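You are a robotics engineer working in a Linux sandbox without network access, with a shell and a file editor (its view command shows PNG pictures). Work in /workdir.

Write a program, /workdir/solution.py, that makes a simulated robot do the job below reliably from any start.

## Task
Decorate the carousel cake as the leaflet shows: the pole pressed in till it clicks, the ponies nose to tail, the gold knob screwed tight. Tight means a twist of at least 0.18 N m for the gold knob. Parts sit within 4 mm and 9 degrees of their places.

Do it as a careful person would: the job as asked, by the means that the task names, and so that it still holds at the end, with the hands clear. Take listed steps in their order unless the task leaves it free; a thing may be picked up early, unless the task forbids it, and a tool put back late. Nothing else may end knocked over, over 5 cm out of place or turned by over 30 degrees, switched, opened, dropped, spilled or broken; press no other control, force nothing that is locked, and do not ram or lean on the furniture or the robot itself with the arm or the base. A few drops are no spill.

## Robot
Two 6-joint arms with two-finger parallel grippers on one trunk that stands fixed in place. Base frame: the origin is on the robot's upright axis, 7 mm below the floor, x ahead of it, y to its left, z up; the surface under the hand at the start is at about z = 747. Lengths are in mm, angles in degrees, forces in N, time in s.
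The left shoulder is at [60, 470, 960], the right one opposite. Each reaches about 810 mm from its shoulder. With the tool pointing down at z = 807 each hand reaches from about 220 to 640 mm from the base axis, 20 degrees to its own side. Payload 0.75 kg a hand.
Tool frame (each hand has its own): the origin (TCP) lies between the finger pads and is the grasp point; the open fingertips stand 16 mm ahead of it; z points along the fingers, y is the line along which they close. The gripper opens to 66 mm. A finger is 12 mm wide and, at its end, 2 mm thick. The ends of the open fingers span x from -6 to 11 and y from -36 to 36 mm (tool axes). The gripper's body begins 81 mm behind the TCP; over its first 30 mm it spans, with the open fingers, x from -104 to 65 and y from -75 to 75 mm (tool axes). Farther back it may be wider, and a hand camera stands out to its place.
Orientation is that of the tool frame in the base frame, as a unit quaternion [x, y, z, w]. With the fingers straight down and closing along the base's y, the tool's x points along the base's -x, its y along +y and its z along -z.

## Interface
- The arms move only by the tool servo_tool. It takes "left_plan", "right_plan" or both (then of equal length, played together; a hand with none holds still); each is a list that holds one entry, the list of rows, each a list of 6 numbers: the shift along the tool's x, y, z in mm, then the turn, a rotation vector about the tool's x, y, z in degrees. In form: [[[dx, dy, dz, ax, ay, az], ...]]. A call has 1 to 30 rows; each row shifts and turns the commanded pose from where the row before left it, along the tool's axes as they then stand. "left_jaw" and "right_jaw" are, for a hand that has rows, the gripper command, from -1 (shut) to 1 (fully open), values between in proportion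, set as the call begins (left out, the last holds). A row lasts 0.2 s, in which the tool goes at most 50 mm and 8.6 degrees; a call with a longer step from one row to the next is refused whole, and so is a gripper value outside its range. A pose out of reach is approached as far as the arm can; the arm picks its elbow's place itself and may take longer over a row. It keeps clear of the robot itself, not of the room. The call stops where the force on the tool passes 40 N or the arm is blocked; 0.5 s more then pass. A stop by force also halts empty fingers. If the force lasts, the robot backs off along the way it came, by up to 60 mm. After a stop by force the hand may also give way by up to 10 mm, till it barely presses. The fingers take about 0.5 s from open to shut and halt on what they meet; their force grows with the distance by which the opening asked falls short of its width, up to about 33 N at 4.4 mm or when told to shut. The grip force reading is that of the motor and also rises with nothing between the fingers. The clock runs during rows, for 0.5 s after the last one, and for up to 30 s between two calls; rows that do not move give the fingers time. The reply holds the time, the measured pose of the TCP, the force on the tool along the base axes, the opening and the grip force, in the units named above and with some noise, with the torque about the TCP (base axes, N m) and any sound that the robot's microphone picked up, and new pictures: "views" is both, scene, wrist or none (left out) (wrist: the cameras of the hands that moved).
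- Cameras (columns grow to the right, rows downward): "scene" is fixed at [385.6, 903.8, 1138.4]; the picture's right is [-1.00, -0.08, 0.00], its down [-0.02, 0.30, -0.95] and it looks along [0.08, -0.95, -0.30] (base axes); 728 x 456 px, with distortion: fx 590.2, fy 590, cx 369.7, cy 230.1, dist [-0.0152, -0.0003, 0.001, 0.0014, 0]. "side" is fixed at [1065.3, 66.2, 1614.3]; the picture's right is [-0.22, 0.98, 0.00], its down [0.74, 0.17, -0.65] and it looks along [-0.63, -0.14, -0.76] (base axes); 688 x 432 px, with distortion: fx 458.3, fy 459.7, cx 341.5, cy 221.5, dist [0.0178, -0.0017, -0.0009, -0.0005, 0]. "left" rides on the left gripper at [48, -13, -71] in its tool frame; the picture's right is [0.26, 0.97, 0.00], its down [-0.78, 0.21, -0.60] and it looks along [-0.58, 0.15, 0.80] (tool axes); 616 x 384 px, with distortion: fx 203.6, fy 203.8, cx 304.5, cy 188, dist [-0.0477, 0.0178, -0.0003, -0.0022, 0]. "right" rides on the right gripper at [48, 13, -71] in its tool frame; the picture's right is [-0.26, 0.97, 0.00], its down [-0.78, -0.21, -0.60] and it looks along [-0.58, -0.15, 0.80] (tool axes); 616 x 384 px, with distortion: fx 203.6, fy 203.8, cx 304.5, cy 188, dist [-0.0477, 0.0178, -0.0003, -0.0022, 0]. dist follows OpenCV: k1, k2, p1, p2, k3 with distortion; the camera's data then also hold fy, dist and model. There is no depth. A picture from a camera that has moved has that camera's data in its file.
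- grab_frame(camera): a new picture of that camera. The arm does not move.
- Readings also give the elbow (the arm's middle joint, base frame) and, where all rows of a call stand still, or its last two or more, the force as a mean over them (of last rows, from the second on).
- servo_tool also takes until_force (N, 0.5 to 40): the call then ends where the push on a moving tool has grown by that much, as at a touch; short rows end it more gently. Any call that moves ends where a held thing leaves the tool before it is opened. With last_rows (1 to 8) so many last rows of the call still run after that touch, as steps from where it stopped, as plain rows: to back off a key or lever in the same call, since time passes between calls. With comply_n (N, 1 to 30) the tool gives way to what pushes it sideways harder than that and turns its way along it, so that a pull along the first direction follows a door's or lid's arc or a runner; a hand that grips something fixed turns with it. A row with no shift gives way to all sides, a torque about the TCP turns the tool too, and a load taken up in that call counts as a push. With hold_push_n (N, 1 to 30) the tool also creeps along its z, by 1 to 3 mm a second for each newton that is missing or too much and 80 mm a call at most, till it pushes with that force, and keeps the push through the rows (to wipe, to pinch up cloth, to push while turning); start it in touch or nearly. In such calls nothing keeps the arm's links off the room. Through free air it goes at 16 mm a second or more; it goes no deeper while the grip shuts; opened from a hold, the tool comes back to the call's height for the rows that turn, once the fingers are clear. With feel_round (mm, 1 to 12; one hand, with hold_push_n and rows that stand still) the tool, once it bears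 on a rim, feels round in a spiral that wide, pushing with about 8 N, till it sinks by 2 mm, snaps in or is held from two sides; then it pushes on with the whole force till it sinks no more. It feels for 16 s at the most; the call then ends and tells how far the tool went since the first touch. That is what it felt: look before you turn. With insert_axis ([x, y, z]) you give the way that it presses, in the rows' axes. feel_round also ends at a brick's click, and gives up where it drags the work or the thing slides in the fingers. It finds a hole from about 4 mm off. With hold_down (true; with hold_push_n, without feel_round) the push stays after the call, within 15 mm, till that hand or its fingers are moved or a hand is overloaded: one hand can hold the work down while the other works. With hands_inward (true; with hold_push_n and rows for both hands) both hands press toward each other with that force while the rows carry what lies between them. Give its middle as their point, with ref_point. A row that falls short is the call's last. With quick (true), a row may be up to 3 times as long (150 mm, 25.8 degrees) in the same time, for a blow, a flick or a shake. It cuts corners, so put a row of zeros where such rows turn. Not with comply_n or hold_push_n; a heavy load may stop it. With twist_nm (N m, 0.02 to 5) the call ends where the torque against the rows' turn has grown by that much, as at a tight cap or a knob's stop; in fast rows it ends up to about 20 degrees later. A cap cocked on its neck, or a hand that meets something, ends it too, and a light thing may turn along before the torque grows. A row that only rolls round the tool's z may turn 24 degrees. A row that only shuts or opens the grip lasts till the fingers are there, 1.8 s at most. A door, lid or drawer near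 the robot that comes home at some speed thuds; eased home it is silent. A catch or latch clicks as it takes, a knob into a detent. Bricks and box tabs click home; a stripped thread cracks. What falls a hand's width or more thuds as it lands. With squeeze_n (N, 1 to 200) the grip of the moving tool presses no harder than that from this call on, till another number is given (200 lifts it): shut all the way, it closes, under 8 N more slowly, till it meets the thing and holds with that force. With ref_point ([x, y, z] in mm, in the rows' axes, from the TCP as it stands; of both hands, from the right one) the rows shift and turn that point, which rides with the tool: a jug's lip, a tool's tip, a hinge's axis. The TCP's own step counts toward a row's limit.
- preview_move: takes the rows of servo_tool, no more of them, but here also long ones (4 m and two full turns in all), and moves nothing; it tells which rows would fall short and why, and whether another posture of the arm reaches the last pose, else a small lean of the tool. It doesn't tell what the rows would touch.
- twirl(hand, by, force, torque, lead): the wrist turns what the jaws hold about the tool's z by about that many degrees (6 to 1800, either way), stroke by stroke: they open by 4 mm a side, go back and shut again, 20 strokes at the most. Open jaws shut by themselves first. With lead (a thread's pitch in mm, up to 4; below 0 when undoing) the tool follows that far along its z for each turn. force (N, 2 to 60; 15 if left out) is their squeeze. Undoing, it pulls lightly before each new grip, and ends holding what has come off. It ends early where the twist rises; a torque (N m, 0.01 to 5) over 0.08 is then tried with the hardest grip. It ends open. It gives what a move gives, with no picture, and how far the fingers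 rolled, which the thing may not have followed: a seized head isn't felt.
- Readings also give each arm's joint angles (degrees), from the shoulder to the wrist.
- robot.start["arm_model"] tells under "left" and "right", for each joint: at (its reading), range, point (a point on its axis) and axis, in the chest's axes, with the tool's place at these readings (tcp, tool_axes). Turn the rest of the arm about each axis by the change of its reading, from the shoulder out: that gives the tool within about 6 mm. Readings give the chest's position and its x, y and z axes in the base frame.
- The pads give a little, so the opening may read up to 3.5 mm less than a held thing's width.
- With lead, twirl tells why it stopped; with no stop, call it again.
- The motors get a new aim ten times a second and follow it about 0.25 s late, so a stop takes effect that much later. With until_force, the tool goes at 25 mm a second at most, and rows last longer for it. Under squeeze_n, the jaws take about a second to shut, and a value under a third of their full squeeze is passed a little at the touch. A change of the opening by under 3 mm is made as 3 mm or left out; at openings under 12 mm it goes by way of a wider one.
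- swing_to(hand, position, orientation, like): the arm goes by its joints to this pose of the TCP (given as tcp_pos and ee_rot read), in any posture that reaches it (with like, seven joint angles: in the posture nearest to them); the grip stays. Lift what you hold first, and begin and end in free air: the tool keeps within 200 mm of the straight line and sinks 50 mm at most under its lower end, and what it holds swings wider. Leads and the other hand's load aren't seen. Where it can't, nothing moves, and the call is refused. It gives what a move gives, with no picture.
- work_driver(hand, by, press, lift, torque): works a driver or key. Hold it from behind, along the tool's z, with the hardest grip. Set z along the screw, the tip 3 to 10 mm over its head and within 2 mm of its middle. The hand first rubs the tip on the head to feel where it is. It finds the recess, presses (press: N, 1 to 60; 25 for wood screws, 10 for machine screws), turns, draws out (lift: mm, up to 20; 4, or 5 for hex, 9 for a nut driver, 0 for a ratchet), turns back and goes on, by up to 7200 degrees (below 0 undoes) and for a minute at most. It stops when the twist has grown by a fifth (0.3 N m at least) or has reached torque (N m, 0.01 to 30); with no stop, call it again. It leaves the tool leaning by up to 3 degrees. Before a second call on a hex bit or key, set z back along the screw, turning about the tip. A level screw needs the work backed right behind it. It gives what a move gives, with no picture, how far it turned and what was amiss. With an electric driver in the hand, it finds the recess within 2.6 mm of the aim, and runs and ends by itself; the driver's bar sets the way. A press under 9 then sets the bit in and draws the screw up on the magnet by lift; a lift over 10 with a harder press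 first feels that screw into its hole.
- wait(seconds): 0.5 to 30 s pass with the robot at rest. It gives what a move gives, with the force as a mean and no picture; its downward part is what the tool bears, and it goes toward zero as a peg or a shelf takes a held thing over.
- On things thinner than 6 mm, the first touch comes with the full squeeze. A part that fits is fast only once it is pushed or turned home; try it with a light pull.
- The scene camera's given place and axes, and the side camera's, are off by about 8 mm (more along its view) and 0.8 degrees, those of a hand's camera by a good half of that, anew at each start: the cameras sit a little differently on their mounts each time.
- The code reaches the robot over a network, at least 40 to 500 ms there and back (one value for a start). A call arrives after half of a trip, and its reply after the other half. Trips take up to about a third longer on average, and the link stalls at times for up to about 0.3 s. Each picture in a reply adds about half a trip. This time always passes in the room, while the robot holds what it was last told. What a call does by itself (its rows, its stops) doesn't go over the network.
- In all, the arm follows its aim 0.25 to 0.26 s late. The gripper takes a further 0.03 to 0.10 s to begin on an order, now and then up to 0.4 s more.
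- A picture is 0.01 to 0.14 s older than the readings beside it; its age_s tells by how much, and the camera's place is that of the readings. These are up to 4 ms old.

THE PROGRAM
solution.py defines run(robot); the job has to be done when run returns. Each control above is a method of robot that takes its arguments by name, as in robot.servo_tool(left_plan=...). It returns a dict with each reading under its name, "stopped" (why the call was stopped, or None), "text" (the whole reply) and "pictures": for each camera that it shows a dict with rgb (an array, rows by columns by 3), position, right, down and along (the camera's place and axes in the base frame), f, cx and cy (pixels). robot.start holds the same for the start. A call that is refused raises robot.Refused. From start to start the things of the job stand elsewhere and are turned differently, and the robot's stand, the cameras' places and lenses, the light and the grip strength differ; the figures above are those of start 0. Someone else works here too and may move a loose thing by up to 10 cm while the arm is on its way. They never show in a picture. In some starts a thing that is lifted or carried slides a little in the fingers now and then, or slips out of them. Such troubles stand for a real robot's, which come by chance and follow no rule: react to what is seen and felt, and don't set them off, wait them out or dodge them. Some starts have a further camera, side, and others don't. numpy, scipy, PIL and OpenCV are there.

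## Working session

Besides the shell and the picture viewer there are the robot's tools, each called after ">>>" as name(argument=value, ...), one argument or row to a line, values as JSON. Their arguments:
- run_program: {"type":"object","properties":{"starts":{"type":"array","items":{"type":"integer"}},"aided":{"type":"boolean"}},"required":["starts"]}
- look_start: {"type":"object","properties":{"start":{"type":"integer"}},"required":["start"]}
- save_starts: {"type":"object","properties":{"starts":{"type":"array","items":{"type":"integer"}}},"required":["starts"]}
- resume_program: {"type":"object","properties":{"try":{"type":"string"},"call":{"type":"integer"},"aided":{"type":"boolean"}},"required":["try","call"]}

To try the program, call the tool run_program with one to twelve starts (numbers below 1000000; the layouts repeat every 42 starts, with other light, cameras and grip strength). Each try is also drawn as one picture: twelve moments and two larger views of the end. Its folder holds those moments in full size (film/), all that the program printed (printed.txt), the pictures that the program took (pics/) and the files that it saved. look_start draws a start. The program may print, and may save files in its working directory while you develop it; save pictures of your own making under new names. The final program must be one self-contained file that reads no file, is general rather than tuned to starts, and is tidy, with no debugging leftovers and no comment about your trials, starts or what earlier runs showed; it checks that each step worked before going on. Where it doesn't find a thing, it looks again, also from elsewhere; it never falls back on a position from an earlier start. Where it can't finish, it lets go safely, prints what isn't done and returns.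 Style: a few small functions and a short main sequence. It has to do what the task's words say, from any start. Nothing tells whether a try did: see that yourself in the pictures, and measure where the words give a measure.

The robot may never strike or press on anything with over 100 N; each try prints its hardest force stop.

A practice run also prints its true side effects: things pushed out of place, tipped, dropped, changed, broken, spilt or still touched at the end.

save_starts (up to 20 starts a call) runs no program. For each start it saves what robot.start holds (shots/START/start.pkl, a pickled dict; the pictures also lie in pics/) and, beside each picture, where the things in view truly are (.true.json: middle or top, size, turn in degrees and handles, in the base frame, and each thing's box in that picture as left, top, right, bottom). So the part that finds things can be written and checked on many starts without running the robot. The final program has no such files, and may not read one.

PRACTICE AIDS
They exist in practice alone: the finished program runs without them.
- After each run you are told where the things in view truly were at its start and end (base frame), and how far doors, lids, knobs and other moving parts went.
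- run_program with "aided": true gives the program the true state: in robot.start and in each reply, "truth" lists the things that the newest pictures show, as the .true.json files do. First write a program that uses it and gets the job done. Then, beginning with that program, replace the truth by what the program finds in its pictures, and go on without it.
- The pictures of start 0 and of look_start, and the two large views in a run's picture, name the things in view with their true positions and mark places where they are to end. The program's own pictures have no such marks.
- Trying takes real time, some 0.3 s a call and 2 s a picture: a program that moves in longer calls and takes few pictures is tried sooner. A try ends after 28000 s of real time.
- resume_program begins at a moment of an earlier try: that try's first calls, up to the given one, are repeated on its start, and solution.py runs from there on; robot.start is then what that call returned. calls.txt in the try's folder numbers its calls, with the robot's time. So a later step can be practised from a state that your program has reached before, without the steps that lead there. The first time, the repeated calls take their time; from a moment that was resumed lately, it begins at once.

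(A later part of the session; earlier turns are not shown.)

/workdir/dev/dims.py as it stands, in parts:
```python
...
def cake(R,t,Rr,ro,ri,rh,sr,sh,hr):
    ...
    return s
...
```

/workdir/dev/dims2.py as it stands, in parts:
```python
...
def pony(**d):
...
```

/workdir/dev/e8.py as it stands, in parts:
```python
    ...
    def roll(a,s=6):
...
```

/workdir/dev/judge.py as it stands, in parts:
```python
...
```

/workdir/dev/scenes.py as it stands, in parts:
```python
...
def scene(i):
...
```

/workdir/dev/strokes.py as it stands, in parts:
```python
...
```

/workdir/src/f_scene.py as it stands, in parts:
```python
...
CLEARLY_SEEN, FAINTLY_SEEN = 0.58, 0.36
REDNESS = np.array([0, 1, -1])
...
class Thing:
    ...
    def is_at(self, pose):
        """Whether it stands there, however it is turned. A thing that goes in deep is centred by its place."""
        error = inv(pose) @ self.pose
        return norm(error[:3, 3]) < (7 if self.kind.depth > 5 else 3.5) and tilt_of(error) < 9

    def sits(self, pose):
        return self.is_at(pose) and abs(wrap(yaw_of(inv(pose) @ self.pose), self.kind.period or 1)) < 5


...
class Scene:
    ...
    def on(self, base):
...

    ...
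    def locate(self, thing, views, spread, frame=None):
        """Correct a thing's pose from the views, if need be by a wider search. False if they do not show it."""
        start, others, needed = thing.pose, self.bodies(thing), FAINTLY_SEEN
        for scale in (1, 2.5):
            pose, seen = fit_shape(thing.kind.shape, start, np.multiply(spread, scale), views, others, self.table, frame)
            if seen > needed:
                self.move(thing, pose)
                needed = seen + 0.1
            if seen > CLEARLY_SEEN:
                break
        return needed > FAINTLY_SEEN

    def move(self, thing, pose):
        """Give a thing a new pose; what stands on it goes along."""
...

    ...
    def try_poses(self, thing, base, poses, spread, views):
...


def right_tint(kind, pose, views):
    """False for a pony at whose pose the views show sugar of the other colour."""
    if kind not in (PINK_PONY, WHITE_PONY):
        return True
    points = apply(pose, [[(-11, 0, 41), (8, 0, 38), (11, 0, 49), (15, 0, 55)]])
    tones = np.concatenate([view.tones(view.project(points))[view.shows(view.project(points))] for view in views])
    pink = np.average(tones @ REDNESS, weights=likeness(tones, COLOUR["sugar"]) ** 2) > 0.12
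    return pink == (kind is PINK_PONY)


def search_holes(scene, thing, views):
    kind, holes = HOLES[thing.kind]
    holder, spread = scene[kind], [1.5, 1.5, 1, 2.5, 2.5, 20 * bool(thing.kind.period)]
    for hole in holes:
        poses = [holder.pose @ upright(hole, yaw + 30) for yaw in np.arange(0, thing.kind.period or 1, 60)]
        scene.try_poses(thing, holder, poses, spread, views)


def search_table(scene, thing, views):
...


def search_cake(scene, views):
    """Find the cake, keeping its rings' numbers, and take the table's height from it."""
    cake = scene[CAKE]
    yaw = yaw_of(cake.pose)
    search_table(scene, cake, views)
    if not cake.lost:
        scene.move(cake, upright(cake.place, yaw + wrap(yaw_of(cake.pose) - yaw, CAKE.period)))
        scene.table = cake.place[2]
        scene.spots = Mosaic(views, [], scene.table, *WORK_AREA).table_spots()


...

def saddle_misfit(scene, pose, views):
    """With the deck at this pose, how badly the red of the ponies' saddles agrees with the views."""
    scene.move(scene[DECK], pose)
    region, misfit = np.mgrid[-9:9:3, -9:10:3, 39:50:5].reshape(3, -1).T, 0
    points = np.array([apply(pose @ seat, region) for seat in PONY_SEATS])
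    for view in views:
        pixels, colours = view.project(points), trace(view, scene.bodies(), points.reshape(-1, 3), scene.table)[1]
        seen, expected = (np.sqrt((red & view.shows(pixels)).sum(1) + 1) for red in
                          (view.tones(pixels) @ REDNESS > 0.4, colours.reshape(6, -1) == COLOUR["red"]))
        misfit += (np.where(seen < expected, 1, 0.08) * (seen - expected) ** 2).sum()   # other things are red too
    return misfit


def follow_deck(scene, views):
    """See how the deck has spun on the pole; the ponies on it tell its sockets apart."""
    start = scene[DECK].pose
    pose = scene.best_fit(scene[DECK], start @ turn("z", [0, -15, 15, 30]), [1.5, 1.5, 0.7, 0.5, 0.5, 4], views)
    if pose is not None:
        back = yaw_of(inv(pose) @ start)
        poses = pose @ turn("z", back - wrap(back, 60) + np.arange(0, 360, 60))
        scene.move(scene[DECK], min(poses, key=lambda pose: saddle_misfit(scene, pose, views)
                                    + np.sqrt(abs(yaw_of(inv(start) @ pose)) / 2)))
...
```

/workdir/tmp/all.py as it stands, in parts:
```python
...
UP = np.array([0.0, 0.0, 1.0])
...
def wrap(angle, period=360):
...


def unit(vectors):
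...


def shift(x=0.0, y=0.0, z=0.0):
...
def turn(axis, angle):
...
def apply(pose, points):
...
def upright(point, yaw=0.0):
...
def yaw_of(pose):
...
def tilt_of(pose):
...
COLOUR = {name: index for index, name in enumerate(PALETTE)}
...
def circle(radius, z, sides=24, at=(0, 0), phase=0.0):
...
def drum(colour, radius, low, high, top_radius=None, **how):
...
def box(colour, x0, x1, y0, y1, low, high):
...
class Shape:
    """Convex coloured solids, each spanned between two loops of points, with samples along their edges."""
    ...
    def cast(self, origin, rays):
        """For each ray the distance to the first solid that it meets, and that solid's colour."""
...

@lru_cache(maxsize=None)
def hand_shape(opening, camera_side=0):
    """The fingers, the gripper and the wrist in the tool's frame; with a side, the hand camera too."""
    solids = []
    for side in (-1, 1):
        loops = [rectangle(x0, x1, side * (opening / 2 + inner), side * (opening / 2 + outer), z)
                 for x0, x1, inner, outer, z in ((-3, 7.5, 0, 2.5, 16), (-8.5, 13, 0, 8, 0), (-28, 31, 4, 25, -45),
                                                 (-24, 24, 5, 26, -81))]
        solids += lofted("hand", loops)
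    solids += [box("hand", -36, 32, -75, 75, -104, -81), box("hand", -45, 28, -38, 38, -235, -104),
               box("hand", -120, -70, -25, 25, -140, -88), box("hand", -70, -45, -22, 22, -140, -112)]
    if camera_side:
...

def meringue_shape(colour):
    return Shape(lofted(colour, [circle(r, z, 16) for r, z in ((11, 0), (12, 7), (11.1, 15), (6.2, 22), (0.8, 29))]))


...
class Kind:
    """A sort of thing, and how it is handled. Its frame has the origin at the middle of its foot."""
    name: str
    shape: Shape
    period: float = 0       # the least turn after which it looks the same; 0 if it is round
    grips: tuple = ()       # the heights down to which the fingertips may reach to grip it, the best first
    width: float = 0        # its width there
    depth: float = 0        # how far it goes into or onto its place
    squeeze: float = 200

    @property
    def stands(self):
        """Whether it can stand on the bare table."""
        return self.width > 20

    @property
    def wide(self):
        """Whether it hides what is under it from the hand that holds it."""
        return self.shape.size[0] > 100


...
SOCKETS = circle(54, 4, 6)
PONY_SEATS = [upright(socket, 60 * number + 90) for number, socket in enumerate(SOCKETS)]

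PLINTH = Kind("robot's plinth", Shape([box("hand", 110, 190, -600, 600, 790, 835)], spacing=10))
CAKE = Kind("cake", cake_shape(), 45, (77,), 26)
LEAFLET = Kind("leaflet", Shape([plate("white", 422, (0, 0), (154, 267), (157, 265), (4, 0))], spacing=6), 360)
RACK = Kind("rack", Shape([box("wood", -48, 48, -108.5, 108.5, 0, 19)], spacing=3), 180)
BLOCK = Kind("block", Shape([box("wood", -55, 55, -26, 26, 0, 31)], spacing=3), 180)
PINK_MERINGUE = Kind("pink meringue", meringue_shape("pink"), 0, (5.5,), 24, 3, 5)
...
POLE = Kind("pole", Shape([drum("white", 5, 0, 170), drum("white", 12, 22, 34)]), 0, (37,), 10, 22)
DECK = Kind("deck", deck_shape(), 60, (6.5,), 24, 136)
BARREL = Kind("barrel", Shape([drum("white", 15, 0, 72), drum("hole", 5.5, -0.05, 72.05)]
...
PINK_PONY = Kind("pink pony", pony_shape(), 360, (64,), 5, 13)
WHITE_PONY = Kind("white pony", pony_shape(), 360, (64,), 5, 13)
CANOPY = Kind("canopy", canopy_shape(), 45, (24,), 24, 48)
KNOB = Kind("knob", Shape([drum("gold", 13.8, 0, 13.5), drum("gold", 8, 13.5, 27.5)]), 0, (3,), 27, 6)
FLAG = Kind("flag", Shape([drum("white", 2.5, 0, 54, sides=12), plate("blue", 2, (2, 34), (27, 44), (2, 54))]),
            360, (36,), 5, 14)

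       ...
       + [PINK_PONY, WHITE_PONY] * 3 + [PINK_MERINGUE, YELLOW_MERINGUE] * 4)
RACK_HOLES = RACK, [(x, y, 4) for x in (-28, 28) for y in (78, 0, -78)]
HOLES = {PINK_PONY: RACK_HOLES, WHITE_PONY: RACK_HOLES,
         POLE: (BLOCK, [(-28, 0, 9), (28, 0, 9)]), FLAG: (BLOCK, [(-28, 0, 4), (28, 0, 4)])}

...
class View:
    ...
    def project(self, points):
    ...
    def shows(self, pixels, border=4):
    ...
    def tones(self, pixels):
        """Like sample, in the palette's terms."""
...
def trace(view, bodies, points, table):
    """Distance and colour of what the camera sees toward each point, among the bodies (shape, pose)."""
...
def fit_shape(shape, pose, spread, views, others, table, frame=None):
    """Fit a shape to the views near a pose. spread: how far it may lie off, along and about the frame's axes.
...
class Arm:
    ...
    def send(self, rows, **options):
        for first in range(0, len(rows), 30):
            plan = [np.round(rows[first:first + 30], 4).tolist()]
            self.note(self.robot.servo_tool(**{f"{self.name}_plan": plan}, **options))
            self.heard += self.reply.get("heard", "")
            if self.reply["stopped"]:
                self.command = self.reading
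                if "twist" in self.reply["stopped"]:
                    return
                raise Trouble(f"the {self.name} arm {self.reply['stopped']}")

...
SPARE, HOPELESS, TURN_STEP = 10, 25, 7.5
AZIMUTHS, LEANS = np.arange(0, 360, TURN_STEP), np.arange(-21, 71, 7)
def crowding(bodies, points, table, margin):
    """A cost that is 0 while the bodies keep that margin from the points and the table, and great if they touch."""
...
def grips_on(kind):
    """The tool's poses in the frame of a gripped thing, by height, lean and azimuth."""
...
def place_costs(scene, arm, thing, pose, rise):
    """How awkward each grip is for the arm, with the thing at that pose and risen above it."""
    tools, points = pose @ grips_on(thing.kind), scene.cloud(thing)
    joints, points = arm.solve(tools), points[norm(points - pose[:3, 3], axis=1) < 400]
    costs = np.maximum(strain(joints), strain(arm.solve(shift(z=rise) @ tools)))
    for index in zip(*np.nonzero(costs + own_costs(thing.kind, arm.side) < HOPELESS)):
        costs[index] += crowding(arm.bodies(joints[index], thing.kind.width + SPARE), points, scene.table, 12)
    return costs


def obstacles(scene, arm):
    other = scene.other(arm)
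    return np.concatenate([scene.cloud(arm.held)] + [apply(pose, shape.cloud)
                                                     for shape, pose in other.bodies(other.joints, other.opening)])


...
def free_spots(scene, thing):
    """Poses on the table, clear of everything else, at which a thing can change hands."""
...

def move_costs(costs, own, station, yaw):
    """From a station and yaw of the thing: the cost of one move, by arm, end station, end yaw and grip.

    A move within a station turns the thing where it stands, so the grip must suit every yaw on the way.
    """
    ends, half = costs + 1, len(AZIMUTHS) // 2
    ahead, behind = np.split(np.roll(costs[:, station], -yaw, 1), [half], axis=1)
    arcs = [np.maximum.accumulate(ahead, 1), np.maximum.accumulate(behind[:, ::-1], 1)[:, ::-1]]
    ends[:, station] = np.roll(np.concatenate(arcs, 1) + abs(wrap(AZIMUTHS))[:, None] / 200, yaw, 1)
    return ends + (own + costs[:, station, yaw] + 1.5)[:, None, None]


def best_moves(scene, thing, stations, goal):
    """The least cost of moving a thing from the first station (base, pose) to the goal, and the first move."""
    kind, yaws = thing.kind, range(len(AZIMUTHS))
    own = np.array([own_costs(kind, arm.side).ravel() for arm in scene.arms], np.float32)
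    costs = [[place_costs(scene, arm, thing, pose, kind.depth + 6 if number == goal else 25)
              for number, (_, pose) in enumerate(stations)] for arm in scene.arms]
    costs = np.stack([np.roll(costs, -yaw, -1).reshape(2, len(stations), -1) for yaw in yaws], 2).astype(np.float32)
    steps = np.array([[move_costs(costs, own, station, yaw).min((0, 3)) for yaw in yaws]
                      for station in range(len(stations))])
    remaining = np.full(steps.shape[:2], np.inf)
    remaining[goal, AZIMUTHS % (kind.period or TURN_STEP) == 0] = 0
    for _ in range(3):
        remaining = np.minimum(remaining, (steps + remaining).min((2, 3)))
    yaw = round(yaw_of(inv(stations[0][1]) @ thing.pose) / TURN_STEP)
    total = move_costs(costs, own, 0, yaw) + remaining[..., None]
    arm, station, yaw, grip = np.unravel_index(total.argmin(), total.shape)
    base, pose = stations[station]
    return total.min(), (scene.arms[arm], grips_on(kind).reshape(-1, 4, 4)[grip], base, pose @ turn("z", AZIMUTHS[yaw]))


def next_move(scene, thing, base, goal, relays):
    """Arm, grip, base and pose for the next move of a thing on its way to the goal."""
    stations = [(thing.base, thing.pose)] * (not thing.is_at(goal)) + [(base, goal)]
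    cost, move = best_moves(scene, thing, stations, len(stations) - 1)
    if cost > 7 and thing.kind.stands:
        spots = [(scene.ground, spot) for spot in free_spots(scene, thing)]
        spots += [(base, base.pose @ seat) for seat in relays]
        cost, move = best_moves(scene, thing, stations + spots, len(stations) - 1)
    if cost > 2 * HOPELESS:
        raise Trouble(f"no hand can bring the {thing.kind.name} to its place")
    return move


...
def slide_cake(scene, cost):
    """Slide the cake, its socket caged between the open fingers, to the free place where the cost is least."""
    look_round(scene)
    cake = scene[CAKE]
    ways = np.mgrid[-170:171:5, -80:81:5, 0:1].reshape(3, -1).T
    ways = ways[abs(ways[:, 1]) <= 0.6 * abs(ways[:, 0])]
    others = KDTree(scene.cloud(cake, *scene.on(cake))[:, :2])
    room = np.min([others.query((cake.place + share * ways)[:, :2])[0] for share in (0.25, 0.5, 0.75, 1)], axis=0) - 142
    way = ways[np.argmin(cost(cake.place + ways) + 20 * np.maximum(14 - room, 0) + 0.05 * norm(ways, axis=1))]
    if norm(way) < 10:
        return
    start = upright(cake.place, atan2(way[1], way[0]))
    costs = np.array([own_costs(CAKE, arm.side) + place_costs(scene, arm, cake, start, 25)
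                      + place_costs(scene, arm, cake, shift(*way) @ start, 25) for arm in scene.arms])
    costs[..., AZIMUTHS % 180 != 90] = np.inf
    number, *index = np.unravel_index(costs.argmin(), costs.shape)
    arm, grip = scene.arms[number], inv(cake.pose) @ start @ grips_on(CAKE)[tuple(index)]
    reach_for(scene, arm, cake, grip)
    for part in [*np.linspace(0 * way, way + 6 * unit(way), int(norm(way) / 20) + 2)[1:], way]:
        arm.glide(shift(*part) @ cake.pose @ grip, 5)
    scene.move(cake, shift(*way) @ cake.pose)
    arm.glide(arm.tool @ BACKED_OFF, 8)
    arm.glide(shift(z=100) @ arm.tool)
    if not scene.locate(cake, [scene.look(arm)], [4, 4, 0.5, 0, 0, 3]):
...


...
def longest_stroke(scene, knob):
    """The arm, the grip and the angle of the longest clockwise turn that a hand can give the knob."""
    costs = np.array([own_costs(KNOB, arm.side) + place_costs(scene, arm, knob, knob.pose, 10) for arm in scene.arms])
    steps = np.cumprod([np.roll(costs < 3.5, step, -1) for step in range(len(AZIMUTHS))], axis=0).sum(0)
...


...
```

```bash
cd /workdir && python dev/judge.py '034*'; python dev/strokes.py '034*13*' 30;  python dev/strokes.py '034*14*' 30
```

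```text
034_start12 deck -19/0 canopy 6/0 z-26 flag 11/2 z-13 | ponies(yaw/tilt fwd,out) -68/92(-46,183) 3/8(5,-2) -34/90(0,-28) 56/90(-25,339) 15/10(0,-6) 15/10(-5,-3) | mer 1/0 12/61 1/0 0/0 12/51
034_start13 deck 27/0 canopy 14/0 z163 flag 30/7 z220 | ponies(yaw/tilt fwd,out) -1/8(5,-2) 2/8(1,5) 2/8(5,-2) -1/8(5,-2) 0/8(5,2) 3/8(5,2) | mer 1/0 1/0 1/0 0/0 0/0
034_start14 deck 3/0 canopy 0/0 z163 flag 25/7 z220 | ponies(yaw/tilt fwd,out) -15/9(5,3) -15/9(6,3) 15/9(6,-3) 15/9(5,-2) -15/9(5,3) 15/9(5,-3) | mer 2/0 0/0 2/0 1/0 1/0
034_start15 deck 8/0 canopy -22/0 z164 flag 23/8 z221 | ponies(yaw/tilt fwd,out) 1/8(4,3) -2/8(6,3) -1/8(1,5) 1/8(4,-2) 5/8(5,-3) -1/8(0,5) | mer 1/0 1/0 1/0 1/0 1/0
034_start16 deck -11/0 canopy -7/0 z163 flag -8/8 z220 | ponies(yaw/tilt fwd,out) 3/8(5,3) -2/8(5,-2) 7/9(6,3) 15/9(6,-3) 8/9(5,-3) -14/9(6,3) | mer 1/0 1/0 1/0 1/0 1/0
034_start17 deck 29/0 canopy 7/0 z163 flag -32/2 z-14 | ponies(yaw/tilt fwd,out) 15/9(5,3) -5/8(4,-2) 15/9(5,3) -15/9(1,5) -15/9(5,4) -15/9(6,4) | mer 0/0 1/0 1/0 1/0 1/0
== runs/034_start13
784 l49: 42/T0.16 43/T0.14 42/T0.06
800 l49: 42/T0.18 43/T0.08 43/T0.11
821 l49: 42/T0.12 43/T0.15 42/T0.14
836 l42: 42/T0.11 42/T0.14 42/T0.15
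856 l42: 42/T0.14 42/T0.18 42/T0.22
872 l42: 39/T0.19 40/T0.15 40/T0.16
888 l42: 42/T0.13 43/T0.11 42/T0.2
904 l42: 42/T0.13 42/T0.15 42/T0.14
921 l42: 42/T0.13 42/T0.12 42/T0.21
934 l42: 42/T0.13 42/T0.15 42/T0.2
950 l49: 45/T0.09 45/T0.14 45/T0.15
972 l42: [deck 169] 42/T0.17
984 l49: [deck 145] 44/T0.19 STOP ponies STOP -1 0 -3 0 -1 0 STOP
== runs/034_start14
658 r0: 53/T0.07 53/T0.07 53/T0.07 53/T0.14 53/T0.1 54/T0.14
681 r0: 53/T0.1 53/T0.1 53/T0.08 54/T0.11 53/T0.11 53/T0.13
703 r0: 54/T0.12 53/T0.08 53/T0.12 53/T0.1 53/T0.16 53/T0.11
732 r0: 54/T0.09 53/T0.13 54/T0.12 53/T0.13 54/T0.15 53/T0.09
754 r0: 53/T0.09 53/T0.11 53/T0.15 [deck -160] 53/T0.13
776 r0: STOP3 ponies STOP 0 -2 1 0 -1 -1
828 r0: [deck -165] STOP3 ponies STOP 0 0 0 0 1 0
883 r0: STOP3 ponies STOP 1 -2 -1 0 0 2
939 r0: STOP3 ponies STOP 1 -1 0 -1 0 1
995 r0: [deck -168] STOP3 ponies STOP 1 -1 0 -1 -1 2
1052 r0: STOP3 ponies STOP 1 -1 0 -1 0 2
1113 r0: [deck 174] STOP7 ponies STOP 2 0 -1 0 -1 3
1169 r0: [deck 162] STOP10 ponies STOP 5 -2 1 -3 -3 0
1224 r0: STOP3 ponies STOP -2 0 3 6 -2 -4
1278 r0: [deck 157] STOP3 ponies STOP 0 4 -4 -3 8 -3
1334 r0: STOP3 ponies STOP -3 8 -3 -4 5 1
1389 r0: [deck 151] STOP3 ponies STOP -4 10 -3 -5 4 2
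1445 r0: STOP3 ponies STOP -5 12 -4 -6 5 2
1499 r0: [deck 147] STOP3 ponies STOP -6 14 -5 -7 5 2
1554 r0: STOP3 ponies STOP -6 16 -5 -8 6 3
1608 r0: STOP3 ponies STOP -7 16 -5 -8 6 3
1663 r0: [deck 143] STOP3 ponies STOP 2 8 -10 -7 15 -7
1718 r0: [deck 137] STOP4 ponies STOP 3 8 -10 -7 15 -8
1774 r0: [deck 132] STOP6 ponies STOP 3 9 -11 -7 16 -8
1830 r0: [deck 114] STOP11 ponies STOP 5 11 -14 -8 15 -9
1886 r0: [deck 111] STOP3 ponies STOP 6 14 -15 -9 14 -11
1941 r0: [deck 106] STOP3 ponies STOP 8 14 -15 -11 15 -13
1997 r0: STOP3 ponies STOP 8 15 -14 -13 14 -15
2714 r0: [deck -32] 54/T0.11
```

View /workdir/runs/034_start13/film.png

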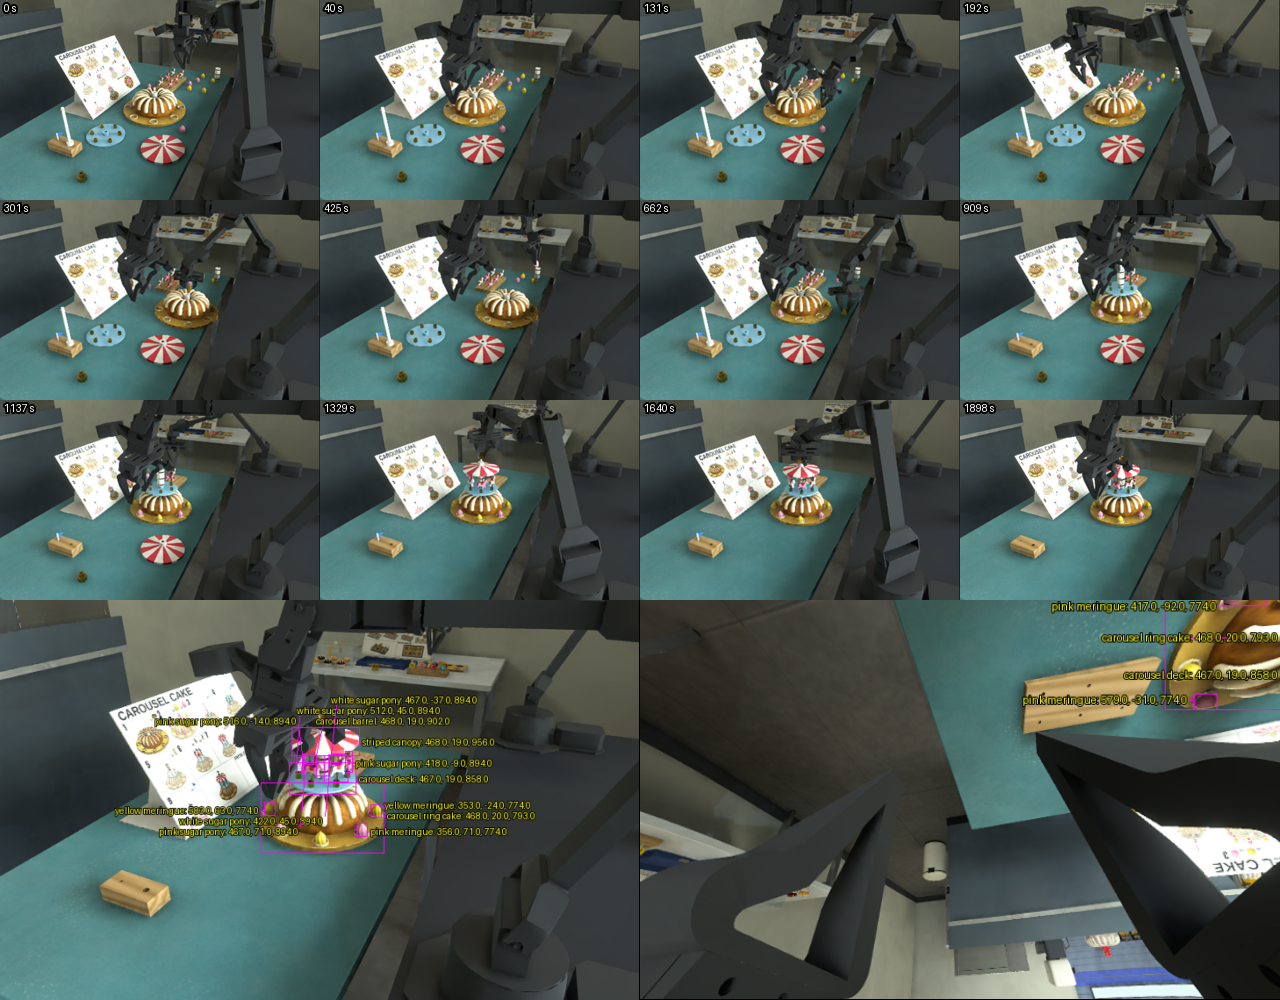

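```bash
cd /workdir && for r in 13 14 15 16 17; do ./lg "034*$r" 0 1200 | grep -E "sits (pink pony|white pony|flag|deck|canopy)" | sed 's/sits //; s/ pony//' | tr '\n' ';' | cut -c1-900; echo; done; grep -h "DECK truly" runs/034*1[35-7]/log.txt | head -30 | tr '\n' ' '
```

```text
[484] deck True [-0.3 0.9 0.8 -0.0 0.2 -60.3];[536] white True [0.7 0.0 1.0 -0.9 4.7 1.1];[554] pink True [1.6 -0.2 0.1 3.6 3.2 3.4];[575] pink True [1.0 -0.6 -0.0 2.0 6.0 1.7];[652] white False [-270.5 286.2 -100.7 -7.5 3.6 123.9];[674] white False [0.0 1.1 0.3 -0.5 1.4 60.6];[687] white True [1.1 -0.2 0.7 -0.1 0.5 1.9];[707] white True [0.5 -0.4 -0.3 -0.0 0.8 -0.9];[731] pink True [2.4 0.7 0.1 0.7 2.7 -1.9];[757] canopy True [-0.4 -0.2 2.0 0.2 0.2 -135.4];[1102] flag False [-406.4 204.6 -234.2 -2.1 2.4 27.6];[1123] flag True [0.3 -0.1 -0.0 0.5 0.4 -0.5];

[443] deck True [1.4 -0.4 0.1 0.0 0.3 -59.7];[495] white True [1.8 -0.2 0.6 -1.1 3.8 0.8];[519] pink True [1.6 -0.2 1.0 2.7 3.9 0.4];[538] pink True [0.8 0.1 1.1 1.4 4.7 2.1];[562] white True [2.2 0.8 0.1 -0.4 2.5 -0.9];[587] white True [-0.0 0.0 0.3 -0.3 6.7 -0.2];[611] pink True [0.4 -0.3 0.6 -1.9 6.3 -1.1];[640] canopy True [-0.0 -0.4 0.9 -0.0 -0.0 -89.8];

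[465] deck True [0.5 -0.5 1.4 -0.0 0.0 0.1];[522] white True [1.2 -0.3 0.1 -1.9 4.6 1.3];[587] pink True [-0.8 -1.0 2.1 -1.8 5.3 -0.8];[610] pink True [1.4 -0.5 1.1 0.4 3.6 0.2];[633] white True [2.5 -0.8 0.9 -1.8 3.4 -0.4];[653] white True [0.2 -0.2 0.2 1.9 6.3 0.3];[679] pink True [1.3 -0.6 0.5 1.0 0.8 0.1];[708] canopy True [-0.3 0.2 1.9 0.4 -0.6 135.8];[949] flag True [1.6 0.7 1.6 -0.0 1.0 -0.2];

[465] deck False [0.5 0.6 0.9 0.1 0.2 -5.8];[475] deck True [0.4 0.6 1.1 0.2 0.3 -2.7];[550] white True [1.5 -0.2 0.5 2.7 4.2 0.7];[575] pink True [-0.2 0.4 0.2 -0.7 6.5 -1.4];[596] pink True [2.2 -1.2 0.2 -0.2 2.5 -1.1];[626] white True [0.9 -0.4 -0.1 -0.2 1.2 2.5];[647] white True [0.0 -0.0 -0.1 1.5 6.4 1.3];[671] pink True [0.8 -0.5 0.1 0.1 1.4 2.9];[701] canopy True [-0.2 -0.2 1.5 -0.1 -0.1 134.9];

[440] deck True [0.1 0.4 0.9 -0.1 0.1 -59.5];[497] white True [1.8 -0.6 0.3 0.2 4.0 -0.5];[516] pink True [1. 0.3 -0.1 0.1 -0.1 1.1];[542] pink True [0.4 0.2 -0.2 -0.0 -0.0 -1.5];[563] white False [0.5 -0.3 0.0 -3.5 6.5 44.9];[573] white True [0. -0.4 0.2 -5.3 4.4 4.3];[599] white True [-0.0 -0.4 0.0 -0.8 4.4 -0.7];[624] pink True [-0.0 -0.3 -0.3 1.1 5.9 -1.3];[651] canopy True [-0.4 0.5 1.4 0.2 -0.1 -134.7];

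[480] DECK truly 176 [552] DECK truly 173 [702] DECK truly 170 [727] DECK truly 173 [981] DECK truly 169 [994] DECK truly 145 [460] DECK truly -129 [533] DECK truly -132 [541] DECK truly -129 [908] DECK truly -134 [920] DECK truly -150 [460] DECK truly 175 [472] DECK truly 178 [570] DECK truly -178 [572] DECK truly 179 [664] DECK truly 175 [836] DECK truly 142 [901] DECK truly 138 [953] DECK truly 134 [1057] DECK truly 131 [1160] DECK truly 128 [1213] DECK truly 116 [1266] DECK truly 108 [1322] DECK truly 79 [435] DECK truly -113 [860] DECK truly -116 [978] DECK truly -120 [1040] DECK truly -135 [1095] DECK truly -160 [1150] DECK truly -166 
```

```bash
cd /workdir && cp -r src tmp/src_034 && cat > tmp/ed1.py <<'EOF'
from dev.ed import sub
sub('src/d_*','if "twist" in self.reply["stopped"]','if "torque" in self.reply["stopped"]')

# shapes
sub('src/b_shapes2*','''def meringue_shape(colour):''','''def holder_shape(x, y, height, holes, radius):
    return Shape([box("wood", -x, x, -y, y, 0, height)]
                 + [drum("hole", radius, height, height + 0.05, at=hole, sides=12) for hole in holes], spacing=3)


def meringue_shape(colour):''')
sub('src/b_shapes2*','''    squeeze: float = 200
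''','''    squeeze: float = 200
    spins: tuple = ()       # turns to try when it is looked for, since it spins easily
''')
sub('src/b_shapes2*','''PONY_SEATS = [upright(socket, 60 * number + 90) for number, socket in enumerate(SOCKETS)]
''','''PONY_SEATS = [upright(socket, 60 * number + 90) for number, socket in enumerate(SOCKETS)]
RACK_HOLES = [(x, y, 4) for x in (-28, 28) for y in (78, 0, -78)]
BLOCK_HOLES = circle(28, 4, 2)
''')
sub('src/b_shapes2*','Shape([box("wood", -48, 48, -108.5, 108.5, 0, 19)], spacing=3)','holder_shape(48, 108.5, 19, RACK_HOLES, 3)')
sub('src/b_shapes2*','Shape([box("wood", -55, 55, -26, 26, 0, 31)], spacing=3)','holder_shape(55, 26, 31, BLOCK_HOLES, 3)')
sub('src/b_shapes2*','(6.5,), 24, 136)','(6.5,), 24, 136, spins=(-15, 15, 30))')
sub('src/b_shapes2*','(24,), 24, 48)','(24,), 24, 48, spins=(-15, 15))')
sub('src/b_shapes2*','360, (36,), 5, 14)','360, (36,), 5, 14, spins=(-25, 25, -50, 50))')
sub('src/b_shapes2*','''RACK_HOLES = RACK, [(x, y, 4) for x in (-28, 28) for y in (78, 0, -78)]
HOLES = {PINK_PONY: RACK_HOLES, WHITE_PONY: RACK_HOLES,
         POLE: (BLOCK, [(-28, 0, 9), (28, 0, 9)]), FLAG: (BLOCK, [(-28, 0, 4), (28, 0, 4)])}''','''PONIES = WHITE_PONY, PINK_PONY
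HOLES = {POLE: {BLOCK: BLOCK_HOLES + 5 * UP}, FLAG: {BLOCK: BLOCK_HOLES},
         **dict.fromkeys(PONIES, {RACK: RACK_HOLES, DECK: SOCKETS})}''')

# scene
sub('src/f_*','''tilt_of(error) < 9

    def sits(self, pose):
        return self.is_at(pose) and abs(wrap(yaw_of(inv(pose) @ self.pose), self.kind.period or 1)) < 5
''','''tilt_of(error) < 12

    def turn_to(self, pose):
        """The least turn after which it looks as it would at that pose."""
        return wrap(yaw_of(inv(self.pose) @ pose), self.kind.period or 1)

    def pose_like(self, pose):
        """Of the poses at which it looks as it does now, the one nearest to that pose."""
        return self.pose @ turn("z", yaw_of(inv(self.pose) @ pose) - self.turn_to(pose))
''')
sub('src/f_*','''        for scale in (1, 2.5):
            pose, seen = fit_shape(thing.kind.shape, start, np.multiply(spread, scale), views, others, self.table, frame)
            if seen > needed:
                self.move(thing, pose)
                needed = seen + 0.1
            if seen > CLEARLY_SEEN:
                break
''','''        for spin, scale in [(spin, 1) for spin in (0, *thing.kind.spins)] + [(0, 2.5)]:
            if scale == 1 or needed < CLEARLY_SEEN + 0.1:
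                pose, seen = fit_shape(thing.kind.shape, start @ turn("z", spin), np.multiply(spread, scale), views,
                                       others, self.table, frame)
                if seen > needed:
                    self.move(thing, pose)
                    needed = seen + 0.1
''')
sub('src/f_*','if kind not in (PINK_PONY, WHITE_PONY):','if kind not in PONIES:')
sub('src/f_*','''    kind, holes = HOLES[thing.kind]
    holder, spread = scene[kind], [1.5, 1.5, 1, 2.5, 2.5, 20 * bool(thing.kind.period)]
    for hole in holes:
        poses = [holder.pose @ upright(hole, yaw + 30) for yaw in np.arange(0, thing.kind.period or 1, 60)]
        scene.try_poses(thing, holder, poses, spread, views)
''','''    spread = [1.5, 1.5, 1, 2.5, 2.5, 20 * bool(thing.kind.period)]
    for kind, holes in HOLES[thing.kind].items():
        for hole in holes:
            poses = [scene[kind].pose @ upright(hole, yaw + 30) for yaw in np.arange(0, thing.kind.period or 1, 60)]
            scene.try_poses(thing, scene[kind], poses, spread, views)
''')
sub('src/f_*','''    cake = scene[CAKE]
    yaw = yaw_of(cake.pose)
    search_table(scene, cake, views)
    if not cake.lost:
        scene.move(cake, upright(cake.place, yaw + wrap(yaw_of(cake.pose) - yaw, CAKE.period)))
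''','''    cake, before = scene[CAKE], scene[CAKE].pose
    search_table(scene, cake, views)
    if not cake.lost:
        scene.move(cake, cake.pose_like(before))
''')
s=open('src/f_scene.py').read();s=s[:s.index('def saddle_misfit')]+'''def saddle_misfit(scene, pose, views):
    """With the deck at this pose, how badly the red saddles of the ponies set on it agree with the views."""
    scene.move(scene[DECK], pose)
    bodies = scene.bodies(*[pony for pony in scene.on(scene[DECK]) if not pony.done])
    region, misfit = np.mgrid[-9:9:3, -9:10:3, 39:50:5].reshape(3, -1).T, 0
    points = np.array([apply(pose @ seat, region) for seat in PONY_SEATS])
    for view in views:
        pixels, colours = view.project(points), trace(view, bodies, points.reshape(-1, 3), scene.table)[1]
        seen, expected = (np.sqrt((red & view.shows(pixels)).sum(1) + 1) for red in
                          (view.tones(pixels) @ REDNESS > 0.4, colours.reshape(6, -1) == COLOUR["red"]))
        misfit += (np.where(seen < expected, 1, 0.08) * (seen - expected) ** 2).sum()   # other things are red too
    return misfit


def follow_deck(scene, views):
    """See by the ponies on it whether the deck has spun on by whole sockets."""
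    start = scene[DECK].pose
    spin = min(range(-180, 180, 60),
               key=lambda angle: saddle_misfit(scene, start @ turn("z", angle), views) + np.sqrt(abs(angle) / 2))
    scene.move(scene[DECK], start @ turn("z", spin))
''';open('src/f_scene.py','w').write(s)

# planning
sub('src/g_*','''@lru_cache(maxsize=None)
def own_costs(kind, side):
    """How awkward each grip is on a thing by itself; the foot of a thin one should show to the hand's camera."""
    grips, hand = grips_on(kind), hand_shape(kind.width + SPARE, side)
    costs = np.array([crowding([(hand, grip)], kind.shape.cloud, -np.inf, 12) for grip in grips.reshape(-1, 4, 4)])
    if not kind.stands:
        eyes = grips.reshape(-1, 4, 4)[:, :3] @ [48, -13 * side, -71, 1]
        costs += 2.0 * np.array([kind.shape.cast(eye, unit(3 * UP - eye)[None])[0][0] < norm(eye) - 18 for eye in eyes])
    rank = np.arange(len(grips))[:, None, None]
    return np.reshape(costs, grips.shape[:3]) - min(costs) + ((LEANS[:, None] - 15) / 60) ** 2 + 0.2 * rank
''','''def unseen(arm, tools, point, bodies):
    """For each pose of the tool, whether the point is out of its camera's picture or behind one of the bodies."""
    cameras = tools @ arm.mount
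    x, y, z = np.moveaxis(inv(cameras)[..., :3, :] @ [*point, 1], -1, 0)
    hidden, sights = (abs(x) > 1.3 * z) | (abs(y) > 0.78 * z), cameras[..., :3, 3].reshape(-1, 3) - point
    for shape, pose in bodies:
        reach = shape.cast(apply(inv(pose), point), unit(sights) @ pose[:3, :3])[0]
        hidden |= (reach < norm(sights, axis=1)).reshape(z.shape)
    return hidden


@lru_cache(maxsize=None)
def own_costs(kind, arm):
    """How awkward each grip is on a thing by itself.

    A thin thing should not hide its foot from the hand's camera, nor be turned by the fingers as they shut.
    """
    grips, cloud = grips_on(kind), kind.shape.cloud
    costs, sides = np.zeros(grips.shape[:3]), cloud[norm(cloud[:, :2], axis=1) > kind.width]
    for index in np.ndindex(costs.shape):
        costs[index] = crowding([(hand_shape(kind.width + SPARE, arm.side), grips[index])], cloud, -np.inf, 12)
        if not kind.stands:
            costs[index] += 2 * (crowding([(hand_shape(kind.width), grips[index])], sides, -np.inf, 1) > 7)
    if not kind.stands:
        costs += sum(2 * unseen(arm, grips, -below * UP, [(kind.shape, np.eye(4))]) for below in BELOW)
    return costs - costs.min() + ((LEANS[:, None] - 15) / 60) ** 2 + 0.2 * np.arange(len(grips))[:, None, None]
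''')
sub('src/g_*','own_costs(thing.kind, arm.side) < HOPELESS','own_costs(thing.kind, arm) < HOPELESS')
sub('src/g_*','''def obstacles(scene, arm):''','''def entry_costs(scene, arm, thing, pose):
    """A cost for each grip with which the hand would not see the hole or the pin for a thing at that pose."""
    kind, mouth = thing.kind, pose @ shift(z=thing.kind.depth + 2)
    hidden = unseen(arm, mouth @ shift(z=10) @ grips_on(kind), mouth[:3, 3], scene.bodies(thing))
    return hidden * 6 * (kind.depth > 5 and not kind.wide)


def obstacles(scene, arm):''')
sub('src/g_*','''def move_costs(costs, own, station, yaw):''','''def by_yaw(costs):
    """From costs by arm, station, height, lean and azimuth: those by arm, station, yaw of the thing and grip."""
    rolled = [np.roll(costs, -yaw, -1).reshape(2, len(costs[0]), -1) for yaw in range(len(AZIMUTHS))]
    return np.stack(rolled, 2).astype(np.float32)


def move_costs(costs, entries, own, station, yaw):''')
sub('src/g_*','ends, half = costs + 1,','ends, half = costs + entries + 1,')
sub('src/g_*','''    kind, yaws = thing.kind, range(len(AZIMUTHS))
    own = np.array([own_costs(kind, arm.side).ravel() for arm in scene.arms], np.float32)
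    costs = [[place_costs(scene, arm, thing, pose, kind.depth + 6 if number == goal else 25)
              for number, (_, pose) in enumerate(stations)] for arm in scene.arms]
    costs = np.stack([np.roll(costs, -yaw, -1).reshape(2, len(stations), -1) for yaw in yaws], 2).astype(np.float32)
    steps = np.array([[move_costs(costs, own, station, yaw).min((0, 3)) for yaw in yaws]
''','''    kind = thing.kind
    own = np.array([own_costs(kind, arm).ravel() for arm in scene.arms], np.float32)
    costs = by_yaw([[place_costs(scene, arm, thing, pose, kind.depth + 6 if number == goal else 25)
                     for number, (_, pose) in enumerate(stations)] for arm in scene.arms])
    entries = by_yaw([[entry_costs(scene, arm, thing, pose) for _, pose in stations] for arm in scene.arms])
    steps = np.array([[move_costs(costs, entries, own, station, yaw).min((0, 3)) for yaw in range(len(AZIMUTHS))]
''')
sub('src/g_*','move_costs(costs, own, 0, yaw)','move_costs(costs, entries, own, 0, yaw)')
sub('src/g_*','''    if cost > 7 and thing.kind.stands:
        spots = [(scene.ground, spot) for spot in free_spots(scene, thing)]
''','''    if cost > 7:
        spots = [(scene.ground, spot) for spot in free_spots(scene, thing) if thing.kind.stands]
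''')
sub('src/j_*','own_costs(CAKE, arm.side)','own_costs(CAKE, arm)')
sub('src/j_*','own_costs(KNOB, arm.side)','own_costs(KNOB, arm)')
EOF
python tmp/ed1.py 2>&1 | tail -3 || true; PYTHONPATH=. python -c "print(1)"; git status 2>/dev/null | head -1; diff -rq src tmp/src_034
```

```text
    import glob;p=glob.glob('/workdir/'+p)[0];s=open(p).read();assert s.count(a)==1,(p,a,s.count(a));open(p,'w').write(s.replace(a,b))
                                                                      ^^^^^^^^^^^^^
AssertionError: ('/workdir/src/g_plan.py', 'def move_costs(costs, own, station, yaw):', 0)
1
Files src/b_shapes2.py and tmp/src_034/b_shapes2.py differ
Files src/d_arm.py and tmp/src_034/d_arm.py differ
Files src/f_scene.py and tmp/src_034/f_scene.py differ
Files src/g_plan.py and tmp/src_034/g_plan.py differ
```

```bash
cd /workdir && grep -n "move_costs" src/g_plan.py tmp/src_034/g_plan.py; wc -l src/g_plan.py src/h_route.py; grep -n "^def " src/g_plan.py src/h_route.py
```

```text
 101 src/g_plan.py
  54 src/h_route.py
 155 total
src/g_plan.py:10:def crowding(bodies, points, table, margin):
src/g_plan.py:18:def strain(joints):
src/g_plan.py:25:def grips_on(kind):
src/g_plan.py:31:def unseen(arm, tools, point, bodies):
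src/g_plan.py:43:def own_costs(kind, arm):
src/g_plan.py:59:def place_costs(scene, arm, thing, pose, rise):
src/g_plan.py:69:def entry_costs(scene, arm, thing, pose):
src/g_plan.py:76:def obstacles(scene, arm):
src/g_plan.py:82:def travel(scene, arm, goal, opening=None):
src/h_route.py:3:def free_spots(scene, thing):
src/h_route.py:12:def move_costs(costs, own, station, yaw):
src/h_route.py:24:def best_moves(scene, thing, stations, goal):
src/h_route.py:44:def next_move(scene, thing, base, goal, relays):
```

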